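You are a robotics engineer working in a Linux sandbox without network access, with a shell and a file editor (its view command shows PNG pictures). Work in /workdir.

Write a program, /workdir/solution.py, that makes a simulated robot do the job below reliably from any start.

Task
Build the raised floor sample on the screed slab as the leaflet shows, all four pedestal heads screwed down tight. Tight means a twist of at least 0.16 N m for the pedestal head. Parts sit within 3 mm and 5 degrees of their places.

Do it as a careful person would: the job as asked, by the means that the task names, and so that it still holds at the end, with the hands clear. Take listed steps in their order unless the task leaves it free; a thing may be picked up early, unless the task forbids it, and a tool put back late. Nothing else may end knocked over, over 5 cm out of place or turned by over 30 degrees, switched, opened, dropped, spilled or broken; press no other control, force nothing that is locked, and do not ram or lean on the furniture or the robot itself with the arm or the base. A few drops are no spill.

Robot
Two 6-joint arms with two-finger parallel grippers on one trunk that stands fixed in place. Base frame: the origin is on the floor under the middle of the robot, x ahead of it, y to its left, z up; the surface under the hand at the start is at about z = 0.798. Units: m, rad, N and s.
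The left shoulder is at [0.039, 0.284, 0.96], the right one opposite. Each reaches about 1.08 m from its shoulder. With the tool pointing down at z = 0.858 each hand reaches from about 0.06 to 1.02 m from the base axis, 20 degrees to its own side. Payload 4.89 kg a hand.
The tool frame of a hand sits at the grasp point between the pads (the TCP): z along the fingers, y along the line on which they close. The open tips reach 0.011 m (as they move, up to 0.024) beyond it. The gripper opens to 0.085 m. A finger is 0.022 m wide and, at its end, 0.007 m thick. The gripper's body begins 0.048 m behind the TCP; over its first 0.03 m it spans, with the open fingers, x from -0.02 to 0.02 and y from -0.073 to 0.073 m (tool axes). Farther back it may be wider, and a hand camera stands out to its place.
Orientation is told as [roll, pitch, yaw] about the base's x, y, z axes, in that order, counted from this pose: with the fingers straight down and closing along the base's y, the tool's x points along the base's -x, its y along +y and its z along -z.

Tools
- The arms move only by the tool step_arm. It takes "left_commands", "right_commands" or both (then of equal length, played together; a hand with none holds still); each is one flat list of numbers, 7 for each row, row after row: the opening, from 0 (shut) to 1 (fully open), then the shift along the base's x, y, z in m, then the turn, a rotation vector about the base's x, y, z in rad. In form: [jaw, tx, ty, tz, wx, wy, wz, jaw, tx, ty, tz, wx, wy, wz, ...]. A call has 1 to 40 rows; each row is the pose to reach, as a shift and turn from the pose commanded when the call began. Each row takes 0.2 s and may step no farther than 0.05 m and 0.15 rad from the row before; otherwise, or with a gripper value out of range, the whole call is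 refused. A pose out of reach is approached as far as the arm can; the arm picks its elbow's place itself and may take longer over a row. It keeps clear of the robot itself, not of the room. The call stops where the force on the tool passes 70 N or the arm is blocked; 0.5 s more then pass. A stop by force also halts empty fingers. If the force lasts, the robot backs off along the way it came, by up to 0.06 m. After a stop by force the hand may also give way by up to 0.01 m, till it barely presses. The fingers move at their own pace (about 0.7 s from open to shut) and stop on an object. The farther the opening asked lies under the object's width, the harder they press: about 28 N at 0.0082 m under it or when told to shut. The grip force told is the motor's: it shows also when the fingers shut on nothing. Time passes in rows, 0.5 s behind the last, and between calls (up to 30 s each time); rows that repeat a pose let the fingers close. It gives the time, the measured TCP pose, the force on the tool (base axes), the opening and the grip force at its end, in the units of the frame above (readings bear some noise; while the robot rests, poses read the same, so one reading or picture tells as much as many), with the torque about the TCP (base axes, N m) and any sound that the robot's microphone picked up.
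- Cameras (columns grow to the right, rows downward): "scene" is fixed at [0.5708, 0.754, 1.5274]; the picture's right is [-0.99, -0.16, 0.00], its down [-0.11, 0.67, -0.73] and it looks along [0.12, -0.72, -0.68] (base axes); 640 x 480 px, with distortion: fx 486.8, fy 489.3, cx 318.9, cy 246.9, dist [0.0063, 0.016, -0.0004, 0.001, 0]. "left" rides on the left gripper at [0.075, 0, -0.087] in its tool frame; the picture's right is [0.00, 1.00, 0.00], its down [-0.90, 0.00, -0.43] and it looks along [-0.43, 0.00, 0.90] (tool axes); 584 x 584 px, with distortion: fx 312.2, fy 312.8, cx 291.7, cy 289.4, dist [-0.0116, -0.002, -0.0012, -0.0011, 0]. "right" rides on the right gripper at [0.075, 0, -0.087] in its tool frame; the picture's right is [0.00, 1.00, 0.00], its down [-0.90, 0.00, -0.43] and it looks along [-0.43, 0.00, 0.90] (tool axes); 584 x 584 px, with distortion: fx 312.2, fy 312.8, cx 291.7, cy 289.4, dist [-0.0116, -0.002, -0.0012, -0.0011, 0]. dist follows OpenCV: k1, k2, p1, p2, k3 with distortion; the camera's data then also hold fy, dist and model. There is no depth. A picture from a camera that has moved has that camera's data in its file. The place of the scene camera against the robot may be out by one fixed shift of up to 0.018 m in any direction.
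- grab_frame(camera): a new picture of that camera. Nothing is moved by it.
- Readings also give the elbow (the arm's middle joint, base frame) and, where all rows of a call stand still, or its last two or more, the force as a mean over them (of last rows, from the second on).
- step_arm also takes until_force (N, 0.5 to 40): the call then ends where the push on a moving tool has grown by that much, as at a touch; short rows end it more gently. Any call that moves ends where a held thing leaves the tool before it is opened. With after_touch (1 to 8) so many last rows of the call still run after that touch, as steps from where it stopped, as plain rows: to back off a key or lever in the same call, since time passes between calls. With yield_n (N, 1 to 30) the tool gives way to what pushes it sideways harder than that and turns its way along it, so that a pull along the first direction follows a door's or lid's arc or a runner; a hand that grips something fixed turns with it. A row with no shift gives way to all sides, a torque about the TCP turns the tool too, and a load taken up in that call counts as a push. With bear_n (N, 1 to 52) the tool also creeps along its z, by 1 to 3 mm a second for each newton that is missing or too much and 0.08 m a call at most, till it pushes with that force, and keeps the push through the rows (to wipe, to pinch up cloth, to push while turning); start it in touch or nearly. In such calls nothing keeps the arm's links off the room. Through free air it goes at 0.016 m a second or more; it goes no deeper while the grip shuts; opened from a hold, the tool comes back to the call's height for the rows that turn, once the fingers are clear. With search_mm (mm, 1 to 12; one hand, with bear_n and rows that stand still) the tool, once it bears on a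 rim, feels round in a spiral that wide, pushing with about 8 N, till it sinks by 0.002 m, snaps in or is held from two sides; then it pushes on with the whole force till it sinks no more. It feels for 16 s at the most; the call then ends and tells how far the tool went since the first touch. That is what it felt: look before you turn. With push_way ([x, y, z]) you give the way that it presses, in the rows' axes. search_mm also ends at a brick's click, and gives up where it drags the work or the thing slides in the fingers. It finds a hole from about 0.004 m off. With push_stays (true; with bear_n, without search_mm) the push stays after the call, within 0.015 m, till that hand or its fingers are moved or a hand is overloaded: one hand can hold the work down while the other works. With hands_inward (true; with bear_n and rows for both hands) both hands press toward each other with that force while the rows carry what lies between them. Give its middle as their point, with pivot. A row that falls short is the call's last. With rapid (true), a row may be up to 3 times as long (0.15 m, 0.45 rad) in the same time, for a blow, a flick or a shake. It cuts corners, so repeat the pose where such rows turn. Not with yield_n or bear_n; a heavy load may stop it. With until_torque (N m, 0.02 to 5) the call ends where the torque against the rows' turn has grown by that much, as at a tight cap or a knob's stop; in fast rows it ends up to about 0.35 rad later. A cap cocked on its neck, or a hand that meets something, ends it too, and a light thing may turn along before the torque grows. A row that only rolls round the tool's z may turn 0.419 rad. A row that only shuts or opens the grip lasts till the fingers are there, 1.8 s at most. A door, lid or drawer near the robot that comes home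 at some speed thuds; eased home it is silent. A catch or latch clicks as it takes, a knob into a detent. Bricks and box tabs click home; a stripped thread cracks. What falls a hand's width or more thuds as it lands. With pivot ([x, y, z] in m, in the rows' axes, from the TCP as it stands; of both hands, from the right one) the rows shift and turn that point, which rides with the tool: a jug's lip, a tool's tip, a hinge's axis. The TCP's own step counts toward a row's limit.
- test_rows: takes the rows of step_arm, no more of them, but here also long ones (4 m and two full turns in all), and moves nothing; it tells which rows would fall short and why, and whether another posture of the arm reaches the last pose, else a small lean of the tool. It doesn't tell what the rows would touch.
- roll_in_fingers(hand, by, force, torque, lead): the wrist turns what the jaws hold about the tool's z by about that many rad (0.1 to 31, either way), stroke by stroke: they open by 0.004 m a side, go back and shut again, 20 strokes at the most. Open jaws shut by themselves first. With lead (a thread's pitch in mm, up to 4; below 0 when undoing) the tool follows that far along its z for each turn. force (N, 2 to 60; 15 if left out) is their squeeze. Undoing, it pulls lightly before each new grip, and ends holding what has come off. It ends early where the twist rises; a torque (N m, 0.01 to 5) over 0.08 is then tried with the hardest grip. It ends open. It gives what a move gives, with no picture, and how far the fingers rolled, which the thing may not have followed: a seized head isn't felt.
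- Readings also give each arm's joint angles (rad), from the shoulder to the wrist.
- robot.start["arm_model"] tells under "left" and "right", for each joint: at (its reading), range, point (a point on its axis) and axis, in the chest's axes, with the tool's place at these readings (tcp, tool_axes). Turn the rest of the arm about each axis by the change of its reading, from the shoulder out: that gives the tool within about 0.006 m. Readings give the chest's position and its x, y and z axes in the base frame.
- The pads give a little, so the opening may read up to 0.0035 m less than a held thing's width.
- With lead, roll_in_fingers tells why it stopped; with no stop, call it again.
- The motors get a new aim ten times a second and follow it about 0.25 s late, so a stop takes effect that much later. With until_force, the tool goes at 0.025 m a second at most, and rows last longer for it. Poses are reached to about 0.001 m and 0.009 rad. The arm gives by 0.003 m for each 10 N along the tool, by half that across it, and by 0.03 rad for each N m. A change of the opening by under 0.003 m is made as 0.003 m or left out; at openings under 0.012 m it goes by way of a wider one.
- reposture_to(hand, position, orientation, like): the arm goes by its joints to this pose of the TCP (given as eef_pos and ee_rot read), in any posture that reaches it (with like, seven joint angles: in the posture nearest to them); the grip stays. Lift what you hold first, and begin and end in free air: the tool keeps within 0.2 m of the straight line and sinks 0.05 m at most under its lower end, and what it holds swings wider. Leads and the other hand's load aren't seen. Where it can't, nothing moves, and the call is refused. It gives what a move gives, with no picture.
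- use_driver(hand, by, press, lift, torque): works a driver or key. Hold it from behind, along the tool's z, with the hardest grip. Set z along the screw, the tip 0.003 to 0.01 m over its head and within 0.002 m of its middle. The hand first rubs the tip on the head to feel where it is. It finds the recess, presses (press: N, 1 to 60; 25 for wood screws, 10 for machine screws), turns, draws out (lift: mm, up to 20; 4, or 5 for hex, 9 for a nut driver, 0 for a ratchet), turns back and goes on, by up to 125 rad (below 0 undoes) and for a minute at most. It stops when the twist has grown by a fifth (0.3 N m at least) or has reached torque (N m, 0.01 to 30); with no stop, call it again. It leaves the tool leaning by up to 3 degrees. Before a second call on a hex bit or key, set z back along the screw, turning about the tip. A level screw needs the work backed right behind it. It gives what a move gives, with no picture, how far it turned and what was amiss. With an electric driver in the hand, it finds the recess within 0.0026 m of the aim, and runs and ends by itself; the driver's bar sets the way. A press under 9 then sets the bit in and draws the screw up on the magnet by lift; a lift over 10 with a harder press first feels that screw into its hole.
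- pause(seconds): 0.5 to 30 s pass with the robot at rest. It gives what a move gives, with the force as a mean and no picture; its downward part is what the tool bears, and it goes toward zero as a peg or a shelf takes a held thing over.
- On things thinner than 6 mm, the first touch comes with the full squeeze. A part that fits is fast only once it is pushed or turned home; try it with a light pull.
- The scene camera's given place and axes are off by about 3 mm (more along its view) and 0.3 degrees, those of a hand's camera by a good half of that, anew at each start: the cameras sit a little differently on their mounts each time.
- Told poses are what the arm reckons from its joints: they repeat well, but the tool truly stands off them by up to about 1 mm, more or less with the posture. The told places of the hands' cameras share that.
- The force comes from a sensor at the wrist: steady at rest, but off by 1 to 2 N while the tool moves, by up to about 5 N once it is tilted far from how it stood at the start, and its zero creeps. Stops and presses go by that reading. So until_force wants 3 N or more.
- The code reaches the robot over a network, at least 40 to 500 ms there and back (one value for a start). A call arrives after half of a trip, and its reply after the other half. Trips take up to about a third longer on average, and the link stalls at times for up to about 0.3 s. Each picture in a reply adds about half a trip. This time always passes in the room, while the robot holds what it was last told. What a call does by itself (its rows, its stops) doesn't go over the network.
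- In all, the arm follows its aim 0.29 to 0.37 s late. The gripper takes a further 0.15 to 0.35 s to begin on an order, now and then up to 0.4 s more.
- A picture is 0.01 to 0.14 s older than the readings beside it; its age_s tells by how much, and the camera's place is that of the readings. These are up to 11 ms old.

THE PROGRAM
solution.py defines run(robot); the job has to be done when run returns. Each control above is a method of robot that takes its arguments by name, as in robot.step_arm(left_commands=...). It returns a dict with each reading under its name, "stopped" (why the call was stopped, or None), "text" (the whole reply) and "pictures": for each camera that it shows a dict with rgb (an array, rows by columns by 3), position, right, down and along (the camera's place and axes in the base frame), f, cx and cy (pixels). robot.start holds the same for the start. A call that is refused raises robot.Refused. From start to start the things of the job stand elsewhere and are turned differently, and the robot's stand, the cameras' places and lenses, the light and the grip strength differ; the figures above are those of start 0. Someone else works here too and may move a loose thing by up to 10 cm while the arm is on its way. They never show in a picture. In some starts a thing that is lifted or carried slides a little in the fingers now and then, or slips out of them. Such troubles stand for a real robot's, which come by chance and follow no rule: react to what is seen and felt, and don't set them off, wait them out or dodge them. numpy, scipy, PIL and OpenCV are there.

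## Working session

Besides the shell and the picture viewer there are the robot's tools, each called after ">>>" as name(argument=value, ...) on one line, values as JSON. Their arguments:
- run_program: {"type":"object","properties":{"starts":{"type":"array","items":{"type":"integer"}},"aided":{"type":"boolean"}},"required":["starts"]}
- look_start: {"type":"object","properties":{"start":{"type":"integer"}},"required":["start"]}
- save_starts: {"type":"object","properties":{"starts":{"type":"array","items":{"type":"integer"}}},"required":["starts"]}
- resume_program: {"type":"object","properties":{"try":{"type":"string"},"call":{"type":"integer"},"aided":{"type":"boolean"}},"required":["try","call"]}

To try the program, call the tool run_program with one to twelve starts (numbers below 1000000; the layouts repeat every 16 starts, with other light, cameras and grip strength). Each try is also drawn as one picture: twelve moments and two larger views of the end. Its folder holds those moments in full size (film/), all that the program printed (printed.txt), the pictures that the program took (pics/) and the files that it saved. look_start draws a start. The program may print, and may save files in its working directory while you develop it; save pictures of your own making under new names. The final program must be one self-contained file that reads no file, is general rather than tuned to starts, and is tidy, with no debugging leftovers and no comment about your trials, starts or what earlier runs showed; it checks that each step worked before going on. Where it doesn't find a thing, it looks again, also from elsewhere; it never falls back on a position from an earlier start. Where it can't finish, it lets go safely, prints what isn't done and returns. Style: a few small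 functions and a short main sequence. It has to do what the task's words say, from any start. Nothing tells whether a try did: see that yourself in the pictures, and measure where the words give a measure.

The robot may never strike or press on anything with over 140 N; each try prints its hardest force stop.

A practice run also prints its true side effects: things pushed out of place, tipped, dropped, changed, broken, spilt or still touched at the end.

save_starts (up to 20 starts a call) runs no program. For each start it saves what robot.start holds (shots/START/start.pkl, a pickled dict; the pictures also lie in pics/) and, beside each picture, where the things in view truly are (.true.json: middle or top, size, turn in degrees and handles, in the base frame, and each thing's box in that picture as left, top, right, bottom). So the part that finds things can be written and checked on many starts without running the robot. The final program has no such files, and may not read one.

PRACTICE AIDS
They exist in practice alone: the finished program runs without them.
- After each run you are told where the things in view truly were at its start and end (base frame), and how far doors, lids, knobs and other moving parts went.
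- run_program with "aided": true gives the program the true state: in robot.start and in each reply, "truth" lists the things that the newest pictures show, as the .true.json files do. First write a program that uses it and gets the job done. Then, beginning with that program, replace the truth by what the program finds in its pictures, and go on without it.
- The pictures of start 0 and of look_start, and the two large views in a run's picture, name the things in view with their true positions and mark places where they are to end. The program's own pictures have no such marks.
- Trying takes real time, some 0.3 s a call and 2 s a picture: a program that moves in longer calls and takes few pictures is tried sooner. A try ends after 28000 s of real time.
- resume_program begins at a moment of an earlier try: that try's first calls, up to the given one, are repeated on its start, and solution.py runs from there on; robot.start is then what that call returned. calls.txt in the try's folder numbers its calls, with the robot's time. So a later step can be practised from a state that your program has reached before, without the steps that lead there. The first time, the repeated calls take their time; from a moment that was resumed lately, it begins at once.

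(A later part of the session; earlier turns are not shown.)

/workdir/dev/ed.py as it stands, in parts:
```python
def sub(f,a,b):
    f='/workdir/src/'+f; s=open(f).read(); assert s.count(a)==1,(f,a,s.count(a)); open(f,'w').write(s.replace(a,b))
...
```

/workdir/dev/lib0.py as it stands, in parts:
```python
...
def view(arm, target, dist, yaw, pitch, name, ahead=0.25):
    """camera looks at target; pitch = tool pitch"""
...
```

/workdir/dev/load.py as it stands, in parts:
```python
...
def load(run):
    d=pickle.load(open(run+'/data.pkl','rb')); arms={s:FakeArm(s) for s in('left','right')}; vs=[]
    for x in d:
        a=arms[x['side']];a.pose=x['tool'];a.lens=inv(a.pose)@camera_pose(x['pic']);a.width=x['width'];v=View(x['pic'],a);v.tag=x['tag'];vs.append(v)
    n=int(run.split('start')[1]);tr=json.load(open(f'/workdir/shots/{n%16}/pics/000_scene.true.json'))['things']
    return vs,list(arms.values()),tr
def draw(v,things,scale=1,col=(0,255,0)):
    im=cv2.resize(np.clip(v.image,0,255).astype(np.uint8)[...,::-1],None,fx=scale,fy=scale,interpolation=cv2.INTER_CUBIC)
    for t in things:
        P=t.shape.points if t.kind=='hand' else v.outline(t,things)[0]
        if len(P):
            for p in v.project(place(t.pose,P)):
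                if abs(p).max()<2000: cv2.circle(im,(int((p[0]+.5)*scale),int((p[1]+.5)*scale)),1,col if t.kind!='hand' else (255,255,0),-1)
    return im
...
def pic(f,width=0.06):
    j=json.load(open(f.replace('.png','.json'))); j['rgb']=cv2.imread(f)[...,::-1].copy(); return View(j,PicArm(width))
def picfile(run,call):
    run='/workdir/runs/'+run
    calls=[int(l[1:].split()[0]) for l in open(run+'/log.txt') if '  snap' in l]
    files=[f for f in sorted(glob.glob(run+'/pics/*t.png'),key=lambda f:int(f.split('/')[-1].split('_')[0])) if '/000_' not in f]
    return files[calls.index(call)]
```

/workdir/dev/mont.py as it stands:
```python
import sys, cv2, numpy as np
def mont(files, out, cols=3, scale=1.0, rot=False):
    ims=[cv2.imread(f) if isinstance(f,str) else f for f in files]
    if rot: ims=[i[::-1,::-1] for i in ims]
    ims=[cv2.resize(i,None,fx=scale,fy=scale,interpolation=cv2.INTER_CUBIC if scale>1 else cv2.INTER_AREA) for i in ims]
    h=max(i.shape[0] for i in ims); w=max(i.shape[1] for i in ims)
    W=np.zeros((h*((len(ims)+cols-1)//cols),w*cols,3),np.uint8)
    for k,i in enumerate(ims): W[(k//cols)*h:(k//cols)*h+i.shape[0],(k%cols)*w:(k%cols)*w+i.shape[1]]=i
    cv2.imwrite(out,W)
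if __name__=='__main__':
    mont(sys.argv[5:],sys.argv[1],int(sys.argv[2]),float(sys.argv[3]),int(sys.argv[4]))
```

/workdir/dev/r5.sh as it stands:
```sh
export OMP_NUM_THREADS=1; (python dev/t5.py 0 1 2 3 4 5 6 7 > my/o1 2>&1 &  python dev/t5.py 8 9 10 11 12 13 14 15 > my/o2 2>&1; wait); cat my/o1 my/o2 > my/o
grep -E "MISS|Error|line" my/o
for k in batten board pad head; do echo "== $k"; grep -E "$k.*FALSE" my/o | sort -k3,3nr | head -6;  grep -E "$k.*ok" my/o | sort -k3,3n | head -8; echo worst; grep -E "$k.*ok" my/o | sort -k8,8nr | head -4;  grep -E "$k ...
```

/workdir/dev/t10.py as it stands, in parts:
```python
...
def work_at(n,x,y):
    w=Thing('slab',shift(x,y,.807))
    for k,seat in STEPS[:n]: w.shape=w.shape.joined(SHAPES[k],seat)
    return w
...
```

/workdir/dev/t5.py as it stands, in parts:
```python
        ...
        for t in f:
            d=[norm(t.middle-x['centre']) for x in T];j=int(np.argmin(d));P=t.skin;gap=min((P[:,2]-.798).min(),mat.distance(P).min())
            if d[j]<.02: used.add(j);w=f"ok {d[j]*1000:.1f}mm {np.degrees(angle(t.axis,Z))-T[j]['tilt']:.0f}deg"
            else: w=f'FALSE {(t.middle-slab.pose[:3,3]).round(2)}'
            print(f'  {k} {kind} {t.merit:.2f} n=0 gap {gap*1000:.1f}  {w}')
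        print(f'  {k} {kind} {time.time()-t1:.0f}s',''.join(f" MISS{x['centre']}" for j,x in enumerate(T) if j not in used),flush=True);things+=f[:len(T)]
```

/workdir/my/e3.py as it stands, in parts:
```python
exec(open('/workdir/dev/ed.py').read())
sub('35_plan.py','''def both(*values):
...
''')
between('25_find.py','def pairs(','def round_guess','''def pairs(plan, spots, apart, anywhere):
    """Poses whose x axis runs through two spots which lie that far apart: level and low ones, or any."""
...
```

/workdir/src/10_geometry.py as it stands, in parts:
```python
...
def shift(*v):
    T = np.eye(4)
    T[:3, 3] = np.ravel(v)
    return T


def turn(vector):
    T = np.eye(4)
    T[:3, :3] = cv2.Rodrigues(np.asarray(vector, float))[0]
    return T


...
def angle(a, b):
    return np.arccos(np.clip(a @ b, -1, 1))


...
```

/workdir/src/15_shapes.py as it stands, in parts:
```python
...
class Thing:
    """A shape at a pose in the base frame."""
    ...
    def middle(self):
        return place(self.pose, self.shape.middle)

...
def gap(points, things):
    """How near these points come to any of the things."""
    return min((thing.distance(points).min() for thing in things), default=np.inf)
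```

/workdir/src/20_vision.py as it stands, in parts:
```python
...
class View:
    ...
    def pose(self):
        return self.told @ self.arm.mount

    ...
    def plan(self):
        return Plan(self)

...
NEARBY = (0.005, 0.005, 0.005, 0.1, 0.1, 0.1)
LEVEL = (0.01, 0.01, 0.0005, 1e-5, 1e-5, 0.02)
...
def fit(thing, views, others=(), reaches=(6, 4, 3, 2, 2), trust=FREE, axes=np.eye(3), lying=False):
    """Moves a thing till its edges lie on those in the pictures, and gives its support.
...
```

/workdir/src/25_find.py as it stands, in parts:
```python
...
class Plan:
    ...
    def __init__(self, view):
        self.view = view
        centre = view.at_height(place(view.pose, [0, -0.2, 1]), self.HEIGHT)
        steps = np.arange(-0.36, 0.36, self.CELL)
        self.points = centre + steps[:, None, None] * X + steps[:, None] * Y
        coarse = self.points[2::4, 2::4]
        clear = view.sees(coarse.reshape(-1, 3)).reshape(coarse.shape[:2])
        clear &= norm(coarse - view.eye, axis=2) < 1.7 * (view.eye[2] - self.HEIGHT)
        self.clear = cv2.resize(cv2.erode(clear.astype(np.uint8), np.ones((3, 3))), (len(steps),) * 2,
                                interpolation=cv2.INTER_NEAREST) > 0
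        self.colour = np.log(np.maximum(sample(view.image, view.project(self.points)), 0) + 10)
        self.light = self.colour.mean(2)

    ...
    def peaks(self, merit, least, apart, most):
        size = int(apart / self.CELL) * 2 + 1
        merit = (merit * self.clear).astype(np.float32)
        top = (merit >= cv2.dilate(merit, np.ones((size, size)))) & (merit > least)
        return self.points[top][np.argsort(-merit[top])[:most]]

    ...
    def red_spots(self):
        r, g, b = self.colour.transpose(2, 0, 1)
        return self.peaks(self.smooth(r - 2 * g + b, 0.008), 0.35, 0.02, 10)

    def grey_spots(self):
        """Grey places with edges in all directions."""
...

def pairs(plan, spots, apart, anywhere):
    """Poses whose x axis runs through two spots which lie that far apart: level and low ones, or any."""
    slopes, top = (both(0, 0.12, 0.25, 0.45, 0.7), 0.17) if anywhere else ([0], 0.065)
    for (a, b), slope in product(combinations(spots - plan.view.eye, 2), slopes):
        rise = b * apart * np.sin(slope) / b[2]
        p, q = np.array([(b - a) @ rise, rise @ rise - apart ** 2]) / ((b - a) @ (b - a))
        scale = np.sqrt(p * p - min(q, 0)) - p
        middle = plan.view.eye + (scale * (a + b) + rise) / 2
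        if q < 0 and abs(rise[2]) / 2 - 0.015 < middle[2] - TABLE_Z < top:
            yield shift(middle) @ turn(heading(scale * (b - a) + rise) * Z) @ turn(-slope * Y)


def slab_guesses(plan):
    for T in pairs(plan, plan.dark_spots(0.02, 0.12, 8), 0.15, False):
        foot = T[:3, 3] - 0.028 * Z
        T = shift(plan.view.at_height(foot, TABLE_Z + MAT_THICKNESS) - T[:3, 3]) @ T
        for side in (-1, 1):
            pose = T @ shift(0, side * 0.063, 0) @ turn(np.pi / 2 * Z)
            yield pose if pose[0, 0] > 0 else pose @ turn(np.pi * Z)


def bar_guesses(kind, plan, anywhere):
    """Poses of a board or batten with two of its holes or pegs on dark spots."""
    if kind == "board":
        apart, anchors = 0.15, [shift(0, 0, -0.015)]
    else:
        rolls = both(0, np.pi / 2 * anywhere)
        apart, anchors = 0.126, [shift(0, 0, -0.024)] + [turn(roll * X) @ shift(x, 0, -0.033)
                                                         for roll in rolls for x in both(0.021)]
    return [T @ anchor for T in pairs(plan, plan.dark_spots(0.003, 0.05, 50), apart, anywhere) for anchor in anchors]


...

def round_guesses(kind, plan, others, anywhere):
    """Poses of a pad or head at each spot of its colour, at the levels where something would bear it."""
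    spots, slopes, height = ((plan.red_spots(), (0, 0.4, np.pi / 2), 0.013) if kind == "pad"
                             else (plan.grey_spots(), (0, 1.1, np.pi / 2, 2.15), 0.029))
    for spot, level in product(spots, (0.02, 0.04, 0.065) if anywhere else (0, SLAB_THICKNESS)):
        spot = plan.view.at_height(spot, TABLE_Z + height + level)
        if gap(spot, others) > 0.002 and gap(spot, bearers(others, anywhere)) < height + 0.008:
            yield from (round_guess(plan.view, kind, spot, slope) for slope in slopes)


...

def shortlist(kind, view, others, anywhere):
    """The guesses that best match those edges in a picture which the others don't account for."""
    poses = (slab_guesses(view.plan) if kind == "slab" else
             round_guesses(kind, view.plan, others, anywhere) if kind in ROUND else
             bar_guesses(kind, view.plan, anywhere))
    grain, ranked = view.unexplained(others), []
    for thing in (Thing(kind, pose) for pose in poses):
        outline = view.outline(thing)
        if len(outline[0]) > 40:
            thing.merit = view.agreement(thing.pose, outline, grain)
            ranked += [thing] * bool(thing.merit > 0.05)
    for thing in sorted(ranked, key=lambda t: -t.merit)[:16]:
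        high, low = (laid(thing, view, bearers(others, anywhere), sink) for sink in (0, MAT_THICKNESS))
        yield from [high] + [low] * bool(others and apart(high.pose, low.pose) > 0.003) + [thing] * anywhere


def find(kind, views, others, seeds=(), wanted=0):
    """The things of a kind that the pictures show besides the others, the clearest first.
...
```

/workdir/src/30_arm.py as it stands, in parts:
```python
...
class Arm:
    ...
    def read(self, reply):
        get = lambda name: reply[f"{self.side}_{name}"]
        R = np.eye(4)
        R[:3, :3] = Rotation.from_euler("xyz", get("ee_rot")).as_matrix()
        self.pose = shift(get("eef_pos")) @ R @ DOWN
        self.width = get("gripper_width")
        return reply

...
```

```bash
cd /workdir; cat src/40_site.py; cat dev/load.py dev/t10.py dev/ed.py
```

```text
# ---------------------------------------------------------------- the job

class Site:
    """The robot, and what it knows of the things on the table."""

    def __init__(self, robot):
        self.arms = [Arm(robot, side) for side in ("left", "right")]
        self.robot, self.arm = robot, self.arms[0]
        self.work, self.fixed = None, []    # the slab with all that is built on it; the mat and the surrounds
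        self.loose, self.held = [], None
        self.hold = np.eye(4)               # the tool's pose in the frame of the held part
        self.lost = []                      # where parts were that are no longer there
        self.surveys = 0
        self.left_over = Counter(kind for kind, _ in STEPS)

    @property
    def things(self):
        return [self.work] * bool(self.work) + self.fixed + self.loose

    # moving

    def go(self, arm, goal):
        """Takes an arm to a pose, over everything on the table; the other arm gets out of the way first."""
        for other in self.arms:
            if other is not arm and goal is not arm.home and apart(other.pose, other.home) > 0.02:
                self.go(other, other.home)
        self.arm, relief = arm, Relief(self.things)
        floor = TABLE_Z + (0.055 if self.work else 0.16)
        load = place(inv(self.hold), self.held.shape.skin) if self.held else np.zeros((0, 3))

        def clear(T):
            points = np.vstack([arm.body(T, max(arm.width, arm.jaw)), place(T, load)])
            return (points[:, 2] > np.maximum(relief.height(points, -1), floor) + 0.008).all()

        arm.travel(goal, clear, 0.6 if self.held else 1.0)
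        self.check_grip()
        if apart(arm.pose, goal) > 0.01:
            arm.misses.append(goal)
            raise Snag(f"the {arm.side} arm didn't get there")

    def rise(self):
        self.arm.play(self.arm.arc(self.arm.pose, self.arm.hover(self.arm.pose), 0.5))

    def check_grip(self):
        part = self.held
        if part and self.arm.width < EMPTY:
            self.held = None
            self.lost.append(np.r_[self.arm.pose[:2, 3], TABLE_Z])
            self.rise()
            raise Snag(f"the {part.kind} has slipped out")

    def let_go(self):
        arm, kind = self.arm, self.held.kind
        self.loose.append(Thing(kind, arm.pose @ inv(self.hold)))
        self.held = None
        arm.grip(min(max(arm.width, PARTS[kind].width) + 0.008, OPEN))
        self.rise()

    # looking

    def survey(self):
        """Looks over the whole table with both hands, from other places each time, and lists what lies there."""
        views, near, aside = [], self.surveys % 3, self.surveys % 2
        self.surveys += 1
        for arm in self.arms:
            arm.jaw = OPEN
            for x, y in ((0.48, 0.14), (0.48, 0.42), (0.68, 0.42), (0.88, 0.42), (0.88, 0.14), (0.68, 0.14)):
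                target = np.array([x - 0.05 * near, (y - 0.09 * aside) * np.sign(arm.base[1]), TABLE_Z])
                self.go(arm, arm.viewpoint(target, 0.35, 0.7 * near - heading(target - arm.base)))
                views.append(arm.snap())
        if not self.work or fit(self.work, views, trust=LEVEL) < 0.3:
            self.find_slab(views)
        self.loose, self.lost = [], []
        for kind, count in sorted((+self.left_over).items(), key=lambda item: list(PARTS).index(item[0])):
            self.loose += find(kind, views, self.things, wanted=count)[:count]

    def get_bearings(self):
        for _ in range(4):
            with tolerating_snags():
                return self.survey()
        raise Snag("the table can't be surveyed")

    def find_slab(self, views):
        slabs = find("slab", views, [])
        if not slabs:
            raise Snag("the slab isn't to be seen")
        pose = slabs[0].pose
        pose = shift(*pose[:2, 3], TABLE_Z + MAT_THICKNESS) @ turn(heading(pose[:3, 0]) * Z)
        if self.work:
            self.work.pose = pose
            return
        slab, close = Thing("slab", pose), []
        for arm in self.arms[::-1]:
            for yaw, lean in ((0, 0.6), (0, 0), (1.6, 0), (2.7, 0), (-1.6, 0.1)):
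                self.go(arm, arm.viewpoint(slab.middle, CLOSE, yaw, lean))
                close.append(arm.snap())
        calibrate(slab, views + close, self.arms)
        mat = Thing("mat", slab.pose @ shift(0.04, 0, 0))
        fit(mat, views, [slab], (16, 10, 6, 4, 2), LEVEL)
        self.work, self.fixed = slab, [mat, Thing("ground", mat.pose), Thing("surrounds", mat.pose)]

    def look(self, arm, pose):
        """Takes a picture from a pose, and lets what it shows replace what was known of the parts in view."""
        self.go(arm, pose)
        view = arm.snap()
        for part in self.loose:
            part.sharp = None
        for kind in +self.left_over:
            old = [p for p in self.loose if p.kind == kind and view.shows(p, self.things)]
            self.loose = [p for p in self.loose if p not in old]
            unseen = [p for p in self.loose if p.kind == kind]
            new = find(kind, [view], self.things, old, self.left_over[kind] - len(unseen))
            for part in new:
                part.sharp = arm if norm(part.middle - view.eye) < CLOSE and view.shows(part, self.things) else None
            self.lost += [p.middle for p in old if not any(map(p.overlaps, new))]
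            unseen.sort(key=lambda p: -gap(p.middle, new))
            known = sorted(new + unseen, key=lambda p: -(p.merit if p in new else PARTS[kind].least + 0.15))
            self.loose = [p for p in self.loose if p.kind != kind] + known[:self.left_over[kind]]

    def look_down(self, spot, distance, yaw=0.0):
        arm = min(self.arms, key=lambda a: norm(a.base - spot) - 0.15 * (a is self.arm))
        arm.jaw = OPEN
        self.look(arm, arm.viewpoint(spot, distance, yaw))

    def look_for_lost(self):
        """Looks from higher up, and then all over the table, for parts that have gone missing."""
        spots, missing = self.lost[-2:], lambda: len(self.loose) < self.left_over.total()
        for yaw, spot in product((0, 1.6), spots):
            if missing():
                self.look_down(spot, 0.3, yaw)
        if spots and missing():
            self.survey()
        self.lost = []

    def measure_work(self, views, others):
        work = self.work.moved(np.eye(4))
        if fit(work, views, self.loose + others, (6, 4, 3, 2, 2), LEVEL) < 0.2:
            return False
        self.work = work
        return True

    def measure_held(self):
        """Makes sure that the part is still in the fingers, and sees how it sits there."""
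        self.check_grip()
        arm, part = self.arm, self.held
        view = arm.snap()
        part.pose = arm.pose @ inv(self.hold)
        find_held(part, view, [self.work])
        self.hold = inv(part.pose) @ arm.pose
        return view

    def misfit(self, part, seat):
        """How far the part's holes are beside, and over, where they belong."""
        holes = np.outer(PARTS[part.kind].holes, X)
        found = place(inv(self.work.pose @ seat) @ part.pose, holes)
        beside = min(norm((found - h)[:, :2], axis=1).max() for h in (holes, -holes))
        return beside if angle(part.axis, Z) < 0.15 else np.inf, found[:, 2].max()

    def inspect(self, kind, seat, enough):
        """How high over its seat a part stands on the pins there; None if the pictures show none.

        Unless that is low enough at first sight, it is looked at from other sides as well."""
        views, height = [], None
        for yaw, lean in ((None, 0), (0, 0.5), (1.6, 0.1)):
            pose = self.work.pose @ seat
            if yaw is not None:
                self.go(self.arm, self.arm.viewpoint(pose[:3, 3], 0.22, yaw, lean))
            views.append(self.arm.snap())
            self.measure_work(views, [Thing(kind, pose)])
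            part = find_seated(kind, self.work.pose @ seat, views, [self.work])
            height = self.misfit(part, seat)[1] if part and self.misfit(part, seat)[0] < 0.0025 else None
            if height is not None and height < enough:
                break
        if height is not None:
            self.loose = [p for p in self.loose if p.kind != kind or self.misfit(p, seat)[0] > 0.01]
        return height

    # handling

    def brink(self, part):
        """How far a part would have to roll to drop off the mat, from where it would run on a long way."""
        if abs(part.axis[2]) > 0.2 or part.skin[:, 2].min() < TABLE_Z + MAT_THICKNESS / 2:
            return np.inf
        mat, steps = self.fixed[0], np.linspace(-0.07, 0.07, 71)
        line = place(inv(mat.pose), part.middle + np.outer(steps, np.cross(part.axis, Z)))
        return min(abs(steps[(abs(line) > mat.shape.halves)[:, :2].any(1)]), default=np.inf)

    def candidates(self, kind):
        """Groups of parts to pick up: what lies on things, what may roll away, the rest, what is in their way."""
        mine = [p for p in self.loose if p.kind == kind]
        perched = [p for p in self.loose if any(map(p.lies_on, [self.work] + self.loose))]
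        yield from ([p] for p in sorted(perched, key=lambda p: -p.middle[2]))
        yield from ([p] for p in sorted(mine, key=self.brink) if self.brink(p) < np.inf)
        yield mine
        for part in mine:
            gaps = {p: p.distance(part.skin).min() for p in self.loose if p.kind != kind}
            near = sorted((p for p in gaps if gaps[p] < 0.045), key=gaps.get)
            if near and best_grip(self.arms, [part], [t for t in self.things if t not in near]).part:
                yield from ([p] for p in near)

    def choose(self, kind, seat):
        """The grip to take next, if there is one."""
        for parts in filter(None, self.candidates(kind)):
            goal = self.work.pose @ seat if parts[0].kind == kind else None
            choice = best_grip(self.arms, parts, self.things, goal)
            if choice.part:
                return choice
        return None

    def fetch(self, kind, seat):
        """Finds the next part, looks at it from close by and picks it up."""
        last_survey = self.surveys + 2
        for round_ in range(1, 10):
            self.look_for_lost()
            choice = self.choose(kind, seat)
            if not choice and self.surveys >= last_survey:
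                break
            if not choice:
                self.survey()
                continue
            arm, part, hover = choice.arm, choice.part, choice.arm.hover(choice.tool)
            if part.sharp is arm and (1 < round_ and apart(arm.pose, hover) < 0.03 or 3 < round_):
                self.grasp(choice)
                self.loose.remove(part)
                self.held, self.hold = part, choice.hold
                self.rise()
                self.measure_held()
                return
            arm.jaw = choice.opening
            self.look(arm, hover if round_ < 4 or round_ % 2 else arm.viewpoint(part.middle, 0.2, 0.8 * round_ - 4))
        raise Snag(f"no {kind} can be found and gripped")

    def grasp(self, choice):
        arm, tool, part = choice.arm, choice.tool, choice.part
        arm.jaw, part.sharp = choice.opening, None
        self.go(arm, arm.hover(tool))
        arm.feel(above(tool, 0.015), tool)
        if norm((arm.pose - tool)[:3, 3]) > 0.004:
            arm.misses.append(tool)
            self.rise()
            raise Snag(f"the fingers met something over the {part.kind}")
        arm.grip(0)
        if not max(choice.width - 0.007, EMPTY) < arm.width < choice.width + 0.004:
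            arm.grip(choice.opening)
            self.rise()
            self.loose = [p for p in self.loose if p is not part]
            self.lost.append(part.middle)
            raise Snag(f"the fingers missed the {part.kind}")

    def set_aside(self):
        """Puts the held part down on free table."""
        arm, kind, relief = self.arm, self.held.kind, Relief(self.things)
        for _ in range(3):
            rest, hold = rest_pose(arm, kind, self.hold, relief.rests(kind, 4), relief), self.hold
            if not rest.arm:
                raise Snag(f"there is no room to put the {kind} down")
            self.go(arm, arm.hover(rest.tool))
            self.measure_held()
            if apart(hold, self.hold) < 0.008:
                break
        tool = rest.tool @ inv(hold) @ self.hold
        arm.feel(shift(0.012 * Z) @ tool, shift(-0.008 * Z) @ tool)
        self.check_grip()
        self.let_go()

    def set_on(self, seat):
        """Sets the held part on its pins and lets it go; tells whether it could go on as it is held."""
        arm, part, spec = self.arm, self.held, PARTS[self.held.kind]
        for _ in range(7):
            choice = seat_pose(arm, part.kind, self.hold, self.work.pose @ seat, Relief(self.things))
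            if choice.cost > DETOUR:
                return False
            over = shift((spec.pin + 0.008) * Z) @ choice.tool
            if apart(arm.pose, over) > 0.012:
                self.go(arm, over)
                if not self.measure_work([self.measure_held()], [part]):
                    return False
                continue
            arm.feel(over, shift(-0.001 * Z) @ choice.tool)
            for least, search in ((0.002, {}), (max(spec.slack - 0.001, 0.004), {"search_mm": 4})):
                if (arm.pose - choice.tool)[2, 3] > least:
                    arm.press(6, **search)
            self.measure_work([self.measure_held()], [part])
            beside, height = self.misfit(part, seat)
            if beside < 0.0025 and height < max(spec.slack, 0.003):
                self.let_go()
                return True
            self.rise()
        return False

    def bring(self, kind, seat):
        """Brings a part to a seat, putting it or what is in its way aside first where that is needed."""
        for _ in range(8):
            if not self.held:
                self.fetch(kind, seat)
            if self.held.kind == kind and self.set_on(seat):
                return
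            self.set_aside()
        raise Snag(f"no {kind} can be brought to its seat")

    def approach(self, kind, seat, poses, width, **limits):
        """Takes the better placed hand over a part on the work; gives the grip as seen from there."""
        tools, relief = self.work.pose @ seat @ poses, Relief(self.things)
        grips = [best_pose(arm, tools, relief, width, 0.015, (0.016,), **limits) for arm in self.arms]
        grip = min(grips, key=lambda g: g.cost + 0.4 * (g.arm is not self.arm))
        if not grip.arm:
            raise Snag(f"no arm reaches the {kind}")
        grip.arm.jaw, tool = grip.opening, inv(self.work.pose) @ grip.tool
        self.go(grip.arm, grip.arm.hover(grip.tool))
        part = Thing(kind, self.work.pose @ seat)
        self.measure_work([grip.arm.snap()], [part])
        return grip._replace(tool=self.work.pose @ tool, part=part)

    def tighten(self, seat):
        """Grips the head that stands there from above, and screws it down."""
        upright = make_hold(0, PARTS["head"], 0).pose
        self.grasp(self.approach("head", seat, spins("head") @ upright, PARTS["head"].width, most_roll=1.2))
        arm = self.arm
        arm.press(6)
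        for _ in range(4):
            end = arm.call(self.robot.roll_in_fingers, hand=arm.side, by=31, torque=TIGHT, lead=THREAD_PITCH)["stopped"]
            if end:
                break
        arm.jaw = arm.width
        self.rise()
        if "torque" not in str(end):
            raise Snag("the head doesn't come tight")

    def push_home(self, kind, seat, height):
        """Presses a part that hangs on its pins down, with a finger tip on each side of each pin."""
        top = SHAPES[kind].halves[0, 2] * 2 + height + tip_reach(0.014)
        for x in PARTS[kind].holes:
            leans = [spin @ turn(lean * Y) @ DOWN for spin in spins(kind) for lean in (0, -0.25, 0.25)]
            grip = self.approach(kind, seat, shift(x, 0, top) @ np.array(leans), -0.002)
            self.arm.feel(shift(0.008 * Z) @ grip.tool, shift(-height * Z) @ grip.tool)
            self.arm.press(15)
            self.rise()

    def install(self, kind, seat):
        """Does one step of the leaflet; after a snag it goes on from how things then stand."""
        thread, driven = THREAD_LENGTH * (kind == "head"), False
        for attempt in range(10):
            with tolerating_snags():
                enough = 0.004 if driven else 0.0025 + thread
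                height = self.inspect(kind, seat, enough) if attempt and not self.held else None
                if height is None:
                    if attempt and not self.lost and not self.held:
                        self.lost.append(place(self.work.pose, seat[:3, 3]))
                    driven = False
                    self.bring(kind, shift(thread * Z) @ seat)
                elif height < enough and (driven or not thread):
                    self.work.shape = self.work.shape.joined(SHAPES[kind], seat)
                    self.left_over[kind] -= 1
                    return
                elif thread:
                    self.tighten(shift(np.clip(height, 0, thread) * Z) @ seat)
                    driven = True
                else:
                    self.push_home(kind, seat, height)
                    driven = True
        raise Snag(f"the {kind} won't go on")

    def stand_back(self):
        """Puts down what is still held, and takes the hands clear."""
        with tolerating_snags():
            if self.held:
                self.set_aside()
        with tolerating_snags():
            self.go(self.arm, self.arm.home)


def run(robot):
    site = Site(robot)
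    try:
        site.get_bearings()
        for kind, seat in STEPS:
            site.install(kind, seat)
        print("The floor sample is built.")
    except Snag as snag:
        print(f"Stopped, since {snag}. Not fitted: {dict(+site.left_over)}")
    site.stand_back()
import sys,glob,pickle,json,time,re
sys.path.insert(0,'/workdir/dev')
from mont import mont
for f in sorted(glob.glob('/workdir/src/*.py')): exec(compile(open(f).read(),f,'exec'))
class FakeArm:
    def __init__(s,side): s.side=side; s.mount=np.eye(4)
def load(run):
    d=pickle.load(open(run+'/data.pkl','rb')); arms={s:FakeArm(s) for s in('left','right')}; vs=[]
    for x in d:
        a=arms[x['side']];a.pose=x['tool'];a.lens=inv(a.pose)@camera_pose(x['pic']);a.width=x['width'];v=View(x['pic'],a);v.tag=x['tag'];vs.append(v)
    n=int(run.split('start')[1]);tr=json.load(open(f'/workdir/shots/{n%16}/pics/000_scene.true.json'))['things']
    return vs,list(arms.values()),tr
def draw(v,things,scale=1,col=(0,255,0)):
    im=cv2.resize(np.clip(v.image,0,255).astype(np.uint8)[...,::-1],None,fx=scale,fy=scale,interpolation=cv2.INTER_CUBIC)
    for t in things:
        P=t.shape.points if t.kind=='hand' else v.outline(t,things)[0]
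        if len(P):
            for p in v.project(place(t.pose,P)):
                if abs(p).max()<2000: cv2.circle(im,(int((p[0]+.5)*scale),int((p[1]+.5)*scale)),1,col if t.kind!='hand' else (255,255,0),-1)
    return im
RUNS=sorted(glob.glob('/workdir/runs/00[67]_*'),key=lambda r:int(r.split('start')[1])%16)

LENS=np.array([[0,-.9027,-.4302,.0752],[1,0,0,0],[0,-.4302,.9027,-.0866],[0,0,0,1.]])
class PicArm:
    def __init__(s,width): s.mount=np.eye(4); s.width=width; s.lens=LENS
def pic(f,width=0.06):
    j=json.load(open(f.replace('.png','.json'))); j['rgb']=cv2.imread(f)[...,::-1].copy(); return View(j,PicArm(width))
def picfile(run,call):
    run='/workdir/runs/'+run
    calls=[int(l[1:].split()[0]) for l in open(run+'/log.txt') if '  snap' in l]
    files=[f for f in sorted(glob.glob(run+'/pics/*t.png'),key=lambda f:int(f.split('/')[-1].split('_')[0])) if '/000_' not in f]
    return files[calls.index(call)]
exec(open('/workdir/dev/load.py').read())
def work_at(n,x,y):
    w=Thing('slab',shift(x,y,.807))
    for k,seat in STEPS[:n]: w.shape=w.shape.joined(SHAPES[k],seat)
    return w
if __name__=='__main__' and sys.argv[0].endswith('t10.py'):
    v=pic(picfile('009_start33',289),.047); w=work_at(13,.752,.05); seat=STEPS[13][1]
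    print(fit(w,[v],[Thing('board',w.pose@seat)],(6,4,3,2,2),LEVEL), w.pose[:3,3])
    t=Thing('board',w.pose@seat); a=draw(v,[t,w],2)
    p=find_seated('board',w.pose@seat,v,[w]); print(place(inv(w.pose@seat),p.middle),p.axis)
    b=draw(v,[p],2)
    mont([a[:900,300:1000],b[:900,300:1000]],'my/m1.png',2,1,True)
def sub(f,a,b):
    f='/workdir/src/'+f; s=open(f).read(); assert s.count(a)==1,(f,a,s.count(a)); open(f,'w').write(s.replace(a,b))
def between(f,a,b,new):
    f='/workdir/src/'+f; s=open(f).read(); i=s.index(a); j=s.index(b,i) if b else len(s); open(f,'w').write(s[:i]+new+s[j:])
```

```bash
cd /workdir; sed -i 's/;gap=min((P/;gp=min((P/; s/{gap\*1000:.1f}/{gp*1000:.1f}/' dev/t5.py; time bash dev/r5.sh
```

```text
== batten
  11 batten 0.56 n=0 gap -0.5  ok 1.9mm 0deg
  11 batten 0.57 n=0 gap -0.7  ok 1.4mm 1deg
  9 batten 0.60 n=0 gap -0.7  ok 1.7mm 1deg
  9 batten 0.60 n=0 gap -0.7  ok 1.7mm 1deg
  0 batten 0.62 n=0 gap -0.5  ok 0.8mm 0deg
  0 batten 0.62 n=0 gap -0.7  ok 0.7mm 2deg
  10 batten 0.62 n=0 gap -0.2  ok 1.2mm 0deg
  12 batten 0.62 n=0 gap -0.4  ok 0.9mm 0deg
worst
  11 batten 0.56 n=0 gap -0.5  ok 1.9mm 0deg
  6 batten 0.71 n=0 gap -0.1  ok 1.9mm 0deg
  6 batten 0.67 n=0 gap -0.2  ok 1.8mm 0deg
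  9 batten 0.60 n=0 gap -0.7  ok 1.7mm 1deg
5s 6s 4s 6s 7s 6s 7s 6s 5s 6s 7s 6s 5s 5s 6s 
== board
  0 board 0.68 n=0 gap -0.3  ok 0.7mm 0deg
  14 board 0.68 n=0 gap -0.6  ok 0.7mm -3deg
  10 board 0.71 n=0 gap -0.2  ok 1.0mm 0deg
  4 board 0.72 n=0 gap -0.3  ok 2.0mm 0deg
  0 board 0.73 n=0 gap -0.3  ok 0.6mm 0deg
  14 board 0.73 n=0 gap -0.3  ok 0.7mm 0deg
  14 board 0.73 n=0 gap -0.4  ok 0.7mm 1deg
  10 board 0.74 n=0 gap -0.6  ok 1.7mm -3deg
worst
  4 board 0.72 n=0 gap -0.3  ok 2.0mm 0deg
  4 board 0.79 n=0 gap -0.2  ok 2.0mm 0deg
  4 board 0.81 n=0 gap -0.3  ok 1.8mm 1deg
  10 board 0.74 n=0 gap -0.6  ok 1.7mm -3deg
  10 board 0.74 n=0 gap -0.6  ok 1.7mm -3deg
  14 board 0.68 n=0 gap -0.6  ok 0.7mm -3deg
3s 3s 3s 3s 3s 6s 4s 3s 3s 4s 3s 3s 4s 5s 4s 
== pad
  2 pad 0.62 n=0 gap -0.5  ok 1.3mm -0deg
  14 pad 0.63 n=0 gap -0.4  ok 0.9mm -0deg
  2 pad 0.63 n=0 gap -0.5  ok 0.9mm 1deg
  6 pad 0.66 n=0 gap -0.6  ok 1.6mm -0deg
  10 pad 0.68 n=0 gap -0.4  ok 2.2mm -1deg
  12 pad 0.68 n=0 gap -0.6  ok 1.3mm -0deg
  13 pad 0.72 n=0 gap -0.4  ok 2.4mm -4deg
  9 pad 0.72 n=0 gap -0.1  ok 2.1mm 0deg
worst
  4 pad 0.74 n=0 gap -0.8  ok 2.7mm -1deg
  13 pad 0.72 n=0 gap -0.4  ok 2.4mm -4deg
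  10 pad 0.68 n=0 gap -0.4  ok 2.2mm -1deg
  11 pad 0.81 n=0 gap -0.0  ok 2.2mm 0deg
  13 pad 0.72 n=0 gap -0.4  ok 2.4mm -4deg
1s 1s 1s 1s 1s 1s 1s 1s 1s 1s 1s 1s 1s 2s 1s 
== head
  9 head 0.36 n=0 gap -0.6  ok 2.4mm -1deg
  1 head 0.40 n=0 gap -0.4  ok 2.3mm 1deg
  13 head 0.40 n=0 gap -0.1  ok 1.6mm 0deg
  9 head 0.40 n=0 gap -0.3  ok 1.3mm -1deg
  0 head 0.42 n=0 gap -0.2  ok 0.9mm 0deg
  0 head 0.42 n=0 gap -0.3  ok 0.9mm -2deg
  2 head 0.42 n=0 gap -0.2  ok 1.0mm -1deg
  11 head 0.43 n=0 gap -0.1  ok 1.3mm 0deg
worst
  11 head 0.47 n=0 gap -0.2  ok 2.4mm 0deg
  9 head 0.36 n=0 gap -0.6  ok 2.4mm -1deg
  9 head 0.43 n=0 gap -0.2  ok 2.4mm -0deg
  1 head 0.40 n=0 gap -0.4  ok 2.3mm 1deg
16s 16s 16s 18s 15s 14s 19s 14s 15s 15s 17s 17s 21s 24s 16s 
real	6m14.865s
user	7m19.066s
sys	0m37.827s
```

```bash
cd /workdir; grep mat my/o | wc -l; tail -3 my/o1; tail -3 my/o2; grep -n "" runs/013_start60/log.txt | sed -n '/\[33[0-9] /,/\[36[0-9] /p' | cut -c1-220 | head -70
```

```text
15
  6 head 0.58 n=0 gap -0.2  ok 1.1mm -0deg
  6 head 0.45 n=0 gap -0.2  ok 0.8mm -1deg
  6 head 19s 
  15 head 0.56 n=0 gap -0.1  ok 2.0mm 0deg
  15 head 0.52 n=0 gap -0.1  ok 2.0mm 0deg
  15 head 16s 
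417:[330 t1010]   snap left [812.6, 276.4, 983.3]
418:[330 t1010] look {'board': 3} lost 0 sharp ['board 0.94'] (0.2s)
419:[330 t1010] choose board left cost 0.5 at [812.5, 352.3, 814.1] tilt 0 lean 0 slant 0.00 open 0.055 hold [0.0, 0.0, 30.3]  err [-0.5, 0.3, 0.1] tilt 0/0 (0.2s)
420:[332 t1016]    step_arm left {'until_force': 5} [812.3, 351.7, 837.1] F [-0.3, 0.4, 0.6] w 0.0551 None []
421:[333 t1018] grasp w 0.0392 off [-0.2, -0.6, 0.5] (0.0s)
422:[335 t1020]   snap left [809.9, 277.4, 983.7]
423:[335 t1020] find_held 0.94 in tool [0.2, 0.3, 23.8] axis [-0.01  0.01 -1.  ] w 0.0392 err [-0.3, 0.2, -0.9] tilt 1/0 (0.0s)
424:[336 t1023]    step_arm left {} [657.8, 107.1, 976.4] F [0.1, 0.3, -0.1] w 0.0 stopped in row 10 (left hand): the held thing left the tool; the commanded pose is now the []
425:[337 t1024] SNAG in go the board has slipped out
426:[338 t1024]   snap left [656.6, 31.3, 1122.4]
427:[338 t1024] measure_work True 0.69 [650.1, 100.0, 807.3] yaw -0.94 err [0.1, -0.0, 0.3] tilt 0/0 (0.1s)
428:[338 t1024] find_seated NOTHING (0.0s)
429:[340 t1029]   snap left [533.5, 162.9, 1085.3]
430:[340 t1029] measure_work True 0.66 [650.0, 100.1, 807.1] yaw -0.93 err [-0.0, 0.1, 0.1] tilt 0/0 (0.2s)
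431:[340 t1029] find_seated NOTHING (0.0s)
432:[342 t1033]   snap left [616.9, 84.1, 1125.0]
433:[342 t1033] measure_work True 0.68 [650.0, 100.0, 807.2] yaw -0.96 err [-0.0, 0.0, 0.2] tilt 0/0 (0.4s)
434:[342 t1033] find_seated NOTHING (0.1s)
435:[342 t1033] inspect height None (1.1s)
436:[344 t1037]   snap left [620.5, 126.2, 1098.2]
437:[344 t1037] look {'board': 2} lost 1 sharp [] (0.5s)
438:[346 t1041]   snap left [638.9, 70.1, 1097.4]
439:[346 t1041] look {'board': 2} lost 1 sharp [] (0.6s)
440:[348 t1044]   snap left [391.8, 18.2, 1147.6]
441:[350 t1048]   snap left [392.3, 298.1, 1147.7]
442:[352 t1050]   snap left [592.3, 298.5, 1147.1]
443:[354 t1052]   snap left [791.5, 298.4, 1147.4]
444:[356 t1055]   snap left [760.2, 33.1, 1144.4]
445:[358 t1057]   snap left [592.2, 18.6, 1147.6]
446:[361 t1066]   snap right [393.1, -81.2, 1147.2]
```

```bash
cd /workdir; cat > my/e4.py <<'EOF'
exec(open('/workdir/dev/ed.py').read())
f='25_find.py'
sub(f,'''        self.view = view
        centre''','''        centre''')
sub(f,'''        self.points = centre + steps[:, None, None] * X + steps[:, None] * Y
''','''        self.points = np.float32(centre + steps[:, None, None] * X + steps[:, None] * Y)
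''')
s=open('/workdir/src/'+f).read()
s=s.replace('def pairs(plan, spots','def pairs(view, spots').replace('def slab_guesses(plan)','def slab_guesses(view)').replace('pairs(plan, plan.','pairs(view, view.plan.')
s=s.replace('def bar_guesses(kind, plan,','def bar_guesses(kind, view,').replace('def round_guesses(kind, plan,','def round_guesses(kind, view,')
s=s.replace('plan.view','view').replace('((plan.red_spots()','((view.plan.red_spots()').replace('(plan.grey_spots()','(view.plan.grey_spots()')
s=s.replace('slab_guesses(view.plan)','slab_guesses(view)').replace('(kind, view.plan,','(kind, view,')
s=s.replace('return self.points[top][np.argsort(-merit[top])[:most]]','return self.points[top][np.argsort(-merit[top])[:most]].astype(float)')
open('/workdir/src/'+f,'w').write(s)
EOF
python my/e4.py; grep -n "plan" src/25_find.py
cat > dev/t14.py <<'EOF'
exec(open('/workdir/dev/t10.py').read())
def site_things(n,x,y,yaw=0):
    w=work_at(n,x,y); w.pose=w.pose@turn(np.radians(yaw)*Z); m=Thing('mat',shift(x+.04,y,.807)); return [w,m,Thing('ground',m.pose),Thing('surrounds',m.pose)]
def test(run,calls,n,x,y,yaw,kind,wanted,width=.085):
    ims=[]
    for c in calls:
        v=pic(picfile(run,c),width); th=site_things(n,x,y,yaw); fit(th[0],[v],trust=LEVEL); t0=time.time()
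        f=find(kind,[v],th,wanted=wanted); print(run,c,[(t.middle.round(3).tolist(),round(t.merit,2),round(np.degrees(angle(t.axis,Z)))) for t in f],round(time.time()-t0,1)); ims.append(draw(v,f+th[:1]))
    return ims
if sys.argv[0].endswith('t14.py'):
    ims=test('013_start60',[338,340,342,344,346],12,.65,.1,-.95,'board',3)
    mont(ims,'my/m1.png',3,1,True)
EOF
python dev/t14.py; grep -E "^\[25[0-9] " runs/013_start57/log.txt | cut -c1-200; grep -m1 survey runs/013_start57/log.txt
```

```text
65:    for T in pairs(view, view.plan.dark_spots(0.02, 0.12, 8), 0.15, False):
81:    return [T @ anchor for T in pairs(view, view.plan.dark_spots(0.003, 0.05, 50), apart, anywhere) for anchor in anchors]
102:    spots, slopes, height = ((view.plan.red_spots(), (0, 0.4, np.pi / 2), 0.013) if kind == "pad"
103:                             else (view.plan.grey_spots(), (0, 1.1, np.pi / 2, 2.15), 0.029))
013_start60 338 [] 4.8
013_start60 340 [([0.713, 0.169, 0.929], np.float64(0.76), 0)] 4.7
013_start60 342 [] 4.5
013_start60 344 [] 5.4
013_start60 346 [([0.711, 0.167, 0.93], np.float64(0.78), 1)] 4.5
[251 t890]   snap left [690.2, 26.5, 1018.6]
[251 t890] find_held 0.85 in tool [-0.6, -0.3, 18.2] axis [-0.   -0.03 -1.  ] w 0.0332 err [0.3, -1.0, -0.4] tilt 1/0 (0.0s)
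[251 t890] measure_work True 0.76 [701.9, 98.8, 807.3] yaw -0.02 err [-0.1, -1.2, 0.3] tilt 0/0 (0.1s)
[252 t894]    step_arm left {'until_force': 5} [764.1, 24.3, 894.3] F [-1.1, 0.6, 1.1] w 0.0368 None []
[253 t894]   snap left [689.0, 26.1, 980.9]
[253 t894] find_held 0.70 in tool [-0.4, -0.3, 17.6] axis [-0.01 -0.03 -1.  ] w 0.0368 err [0.4, -0.5, -0.1] tilt 0/0 (0.0s)
[253 t894] measure_work True 0.72 [701.8, 99.0, 807.4] yaw -0.03 (0.1s)
[253 t894] misfit pad [0.5, -0.6] (0.0s)
[255 t898] set_on done (0.4s)
[256 t898]   snap left [689.4, 27.3, 1040.9]
[256 t898] measure_work True 0.73 [701.8, 98.6, 807.3] yaw -0.05 err [-0.2, -1.4, 0.3] tilt 0/0 (0.1s)
[256 t898] find_seated 0.86 err [0.7, -0.8, -0.9] tilt 0/0 (0.0s)
[256 t898] inspect height -1.2 (0.1s)
[256 t898] install ======== pad {'head': 0, 'pad': 2, 'batten': 2, 'board': 5} empty next seat pad 0.00 (1.3s)
[256 t898] choose pad left cost 0.8 at [669.9, -297.1, 815.5] tilt 0 lean 8 slant 0.00 open 0.054 hold [-2.4, 0.0, 25.6]  err [-9.1, 1.9, 11.5] tilt 0/0 (0.4s)
[258 t901]   snap left [602.9, -227.8, 970.7]
[258 t901] look {'pad': 2, 'batten': 2, 'board': 5} lost 0 sharp ['pad 0.53'] (0.2s)
[258 t901] choose pad left cost 0.4 at [671.5, -295.4, 815.5] tilt 0 lean 8 slant -0.00 open 0.054 hold [-2.4, 0.0, 25.6]  err [-7.5, 3.6, 11.5] tilt 0/0 (0.9s)
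[49 t82] survey slab [702.1, 98.8, 807.0] {'batten': 2, 'board': 5, 'pad': 4, 'head': 4} (32.3s)
```

View /workdir/my/m1.png

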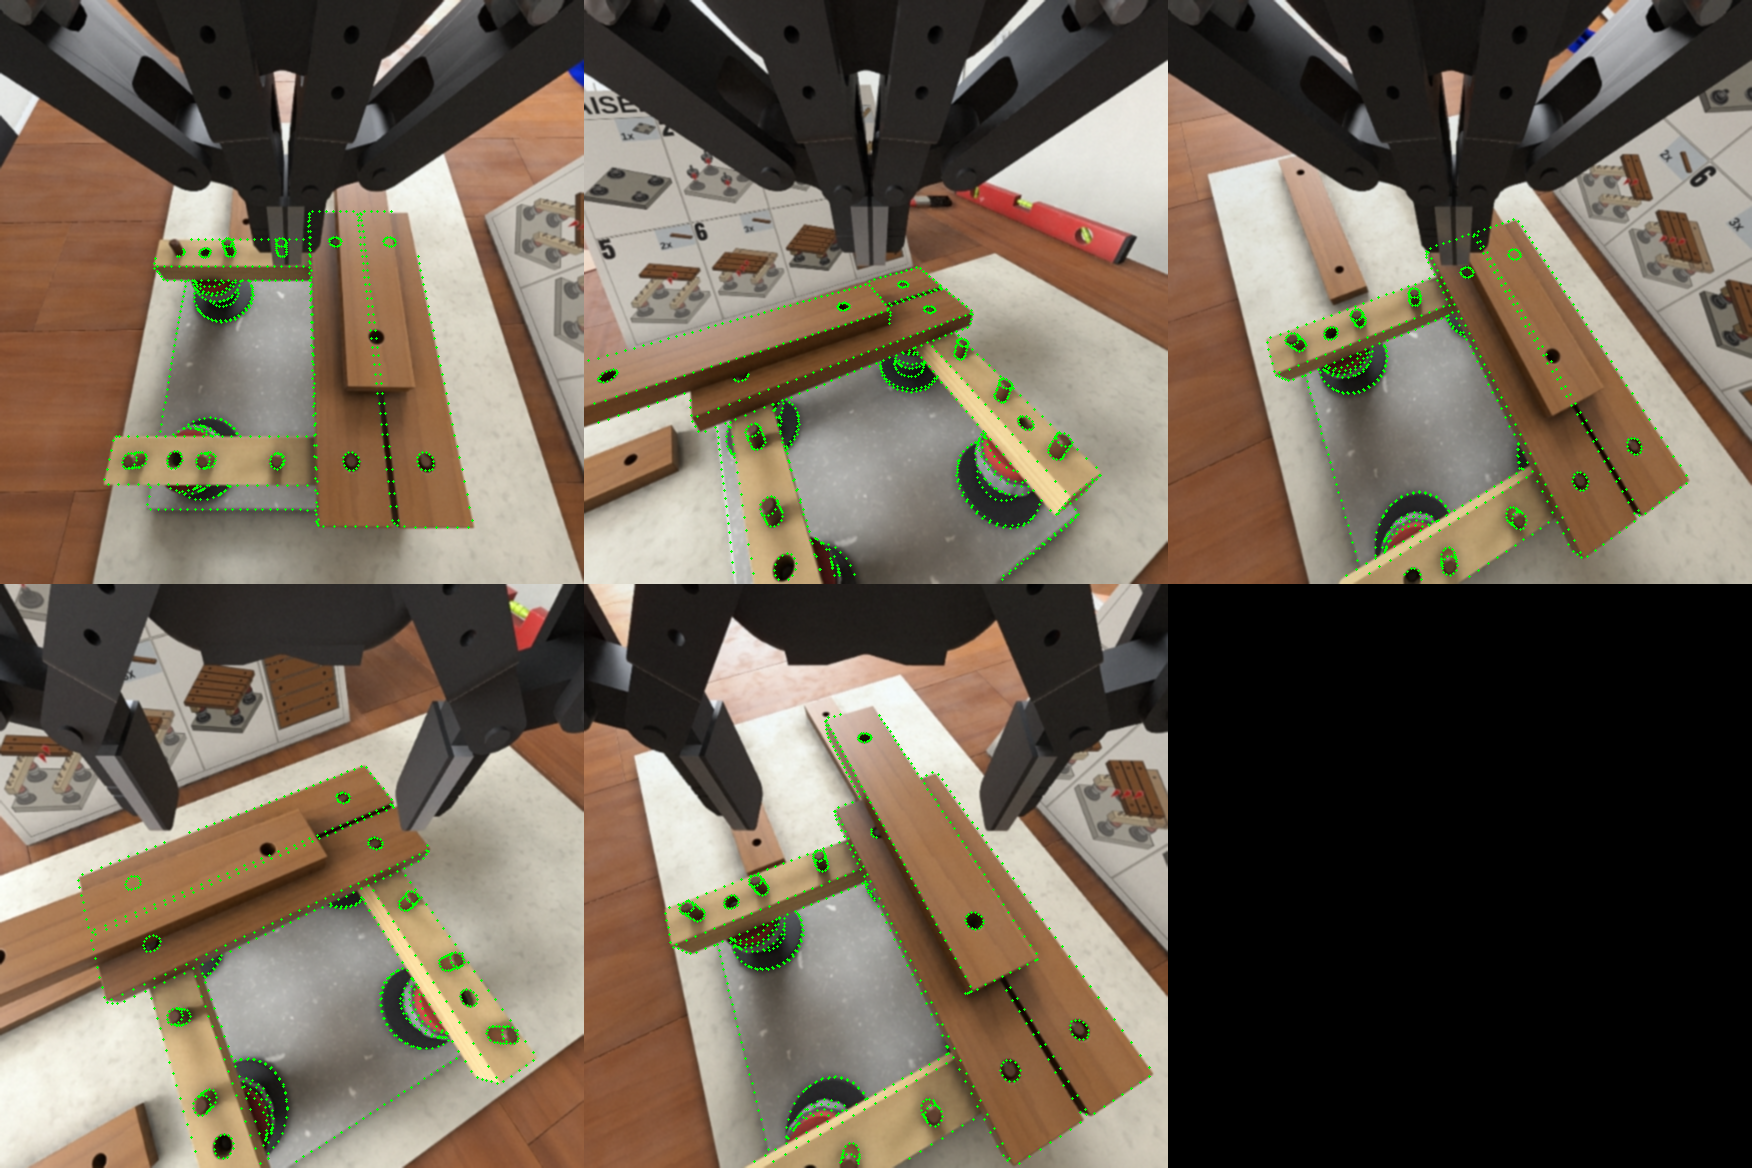

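```bash
cd /workdir; cat > my/t.py <<'EOF'
exec(open('/workdir/dev/t14.py').read())
ims=test('013_start57',[258],6,.7018,.0986,0,'pad',2,.054)
mont(ims,'my/m1.png',1,1,True)
EOF
python my/t.py; cat dev/st.sh dev/lg.sh
```

```text
013_start57 258 [([0.674, -0.292, 0.812], np.float64(0.56), 3)] 0.1
#!/bin/bash
# st.sh PREFIX: one line a run, and its snags
for r in /workdir/runs/$1*; do echo "$(basename $r) $(tail -1 $r/log.txt) grasps $(grep -c '\] grasp' $r/log.txt) asides $(grep -c 'set_aside done' $r/log.txt) surveys $(grep -c '\] survey' $r/log.txt) push $(grep -c push_home $r/log.txt) pin $(grep -c 'grasp w 0.00' $r/log.txt) notheld $(grep -c 'NOT AS' $r/log.txt) $(grep -o 'heard: [a-z, ]*' $r/log.txt | sort | uniq -c | tr -s ' \n' ' ')"; grep "SNAG\|Error" $r/log.txt | cut -c1-110 | head -6 | sed 's/^/     /'; done
#!/bin/bash
# lg.sh RUN FROM TO [width]: the log between two calls
awk -F'[][ ]' -v a=$2 -v b=$3 '$2>=a && $2<=b' /workdir/runs/$1/log.txt | grep -v '  snap' | sed -e 's/ (0\.[0-9]s)//' -e "s/'//g" -e 's/the force on the tool changed by as much as was asked.*/touch/' -e 's/ None \[\]//' -e 's/    step_arm//' | cut -c1-${4:-190}
```

```bash
cd /workdir; cat > my/t.py <<'EOF'
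exec(open('/workdir/dev/t14.py').read())
v=pic(picfile('013_start57',258),.054); th=site_things(6,.7018,.0986,0)
print(fit(th[1],[v],[],(6,4,2),LEVEL),th[1].pose[:3,3]); th[2].pose=th[1].pose
ims=[]
for t in shortlist('pad',v,th,False):
    a=t.middle.round(4); m=fit(t,[v],th,(5,3,2),NEARBY,lying=True); m2=fit(t,[v],th,lying=True); print(a,t.middle.round(4),round(m,2),round(m2,2),round(np.degrees(angle(t.axis,Z))),round(gap(t.skin,th),4))
t=Thing('pad',shift(.679,-.299,.798));ims.append(draw(v,[t,th[1]],2));print(fit(t,[v],th,lying=True),t.middle);ims.append(draw(v,[t,th[1]],2))
f=find('pad',[v],th);ims.append(draw(v,f,2))
mont([i[300:900,300:900] for i in ims],'my/m1.png',3,1,True)
EOF
python my/t.py; python - <<'EOF'
import pickle
f=open('/workdir/runs/013_start57/truths.pkl','rb')
while 1:
    n,t=pickle.load(f)
    if n==258: print([(x['name'],x['centre'],x.get('tilt')) for x in t]);break
EOF
```

```text
0.6341238477282024 [0.73649705 0.10172164 0.80700163]
[ 0.6732 -0.2924  0.813 ] [ 0.6739 -0.2918  0.812 ] 0.6 0.57 4 -0.0002
[ 0.6751 -0.2942  0.8087] [ 0.6735 -0.2953  0.8138] 0.51 0.49 18 -0.0008
[ 0.6697 -0.2918  0.8177] [ 0.6709 -0.2923  0.8152] 0.55 0.57 9 -0.0005
[ 0.6695 -0.2889  0.8215] [ 0.668  -0.2863  0.8245] 0.11 0.19 92 -0.0004
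0.8810033373521575 [ 0.676963   -0.29658995  0.80392071]
[('rubber pad', [0.764, 0.024, 0.877], 0), ('rubber pad', [0.679, -0.299, 0.804], 0), ('rubber pad', [0.765, 0.174, 0.877], 0), ('rubber pad', [0.921, -0.218, 0.813], 0), ('pegged batten', [0.702, -0.056, 0.826], 0), ('pegged batten', [0.702, -0.112, 0.826], 0), ('drilled floorboard', [0.538, 0.172, 0.812], 11), ('drilled floorboard', [0.656, 0.352, 0.814], 0), ('drilled floorboard', [0.725, 0.352, 0.814], 0), ('drilled floorboard', [0.794, 0.352, 0.814], 0), ('drilled floorboard', [0.863, 0.352, 0.814], 0), ('pedestal head', [0.765, 0.175, 0.872], 0), ('pedestal head', [0.639, 0.025, 0.872], 0), ('pedestal head', [0.765, 0.025, 0.872], 0), ('pedestal head', [0.639, 0.175, 0.872], 0), ('screed slab', [0.702, 0.1, 0.832], 0)]
```

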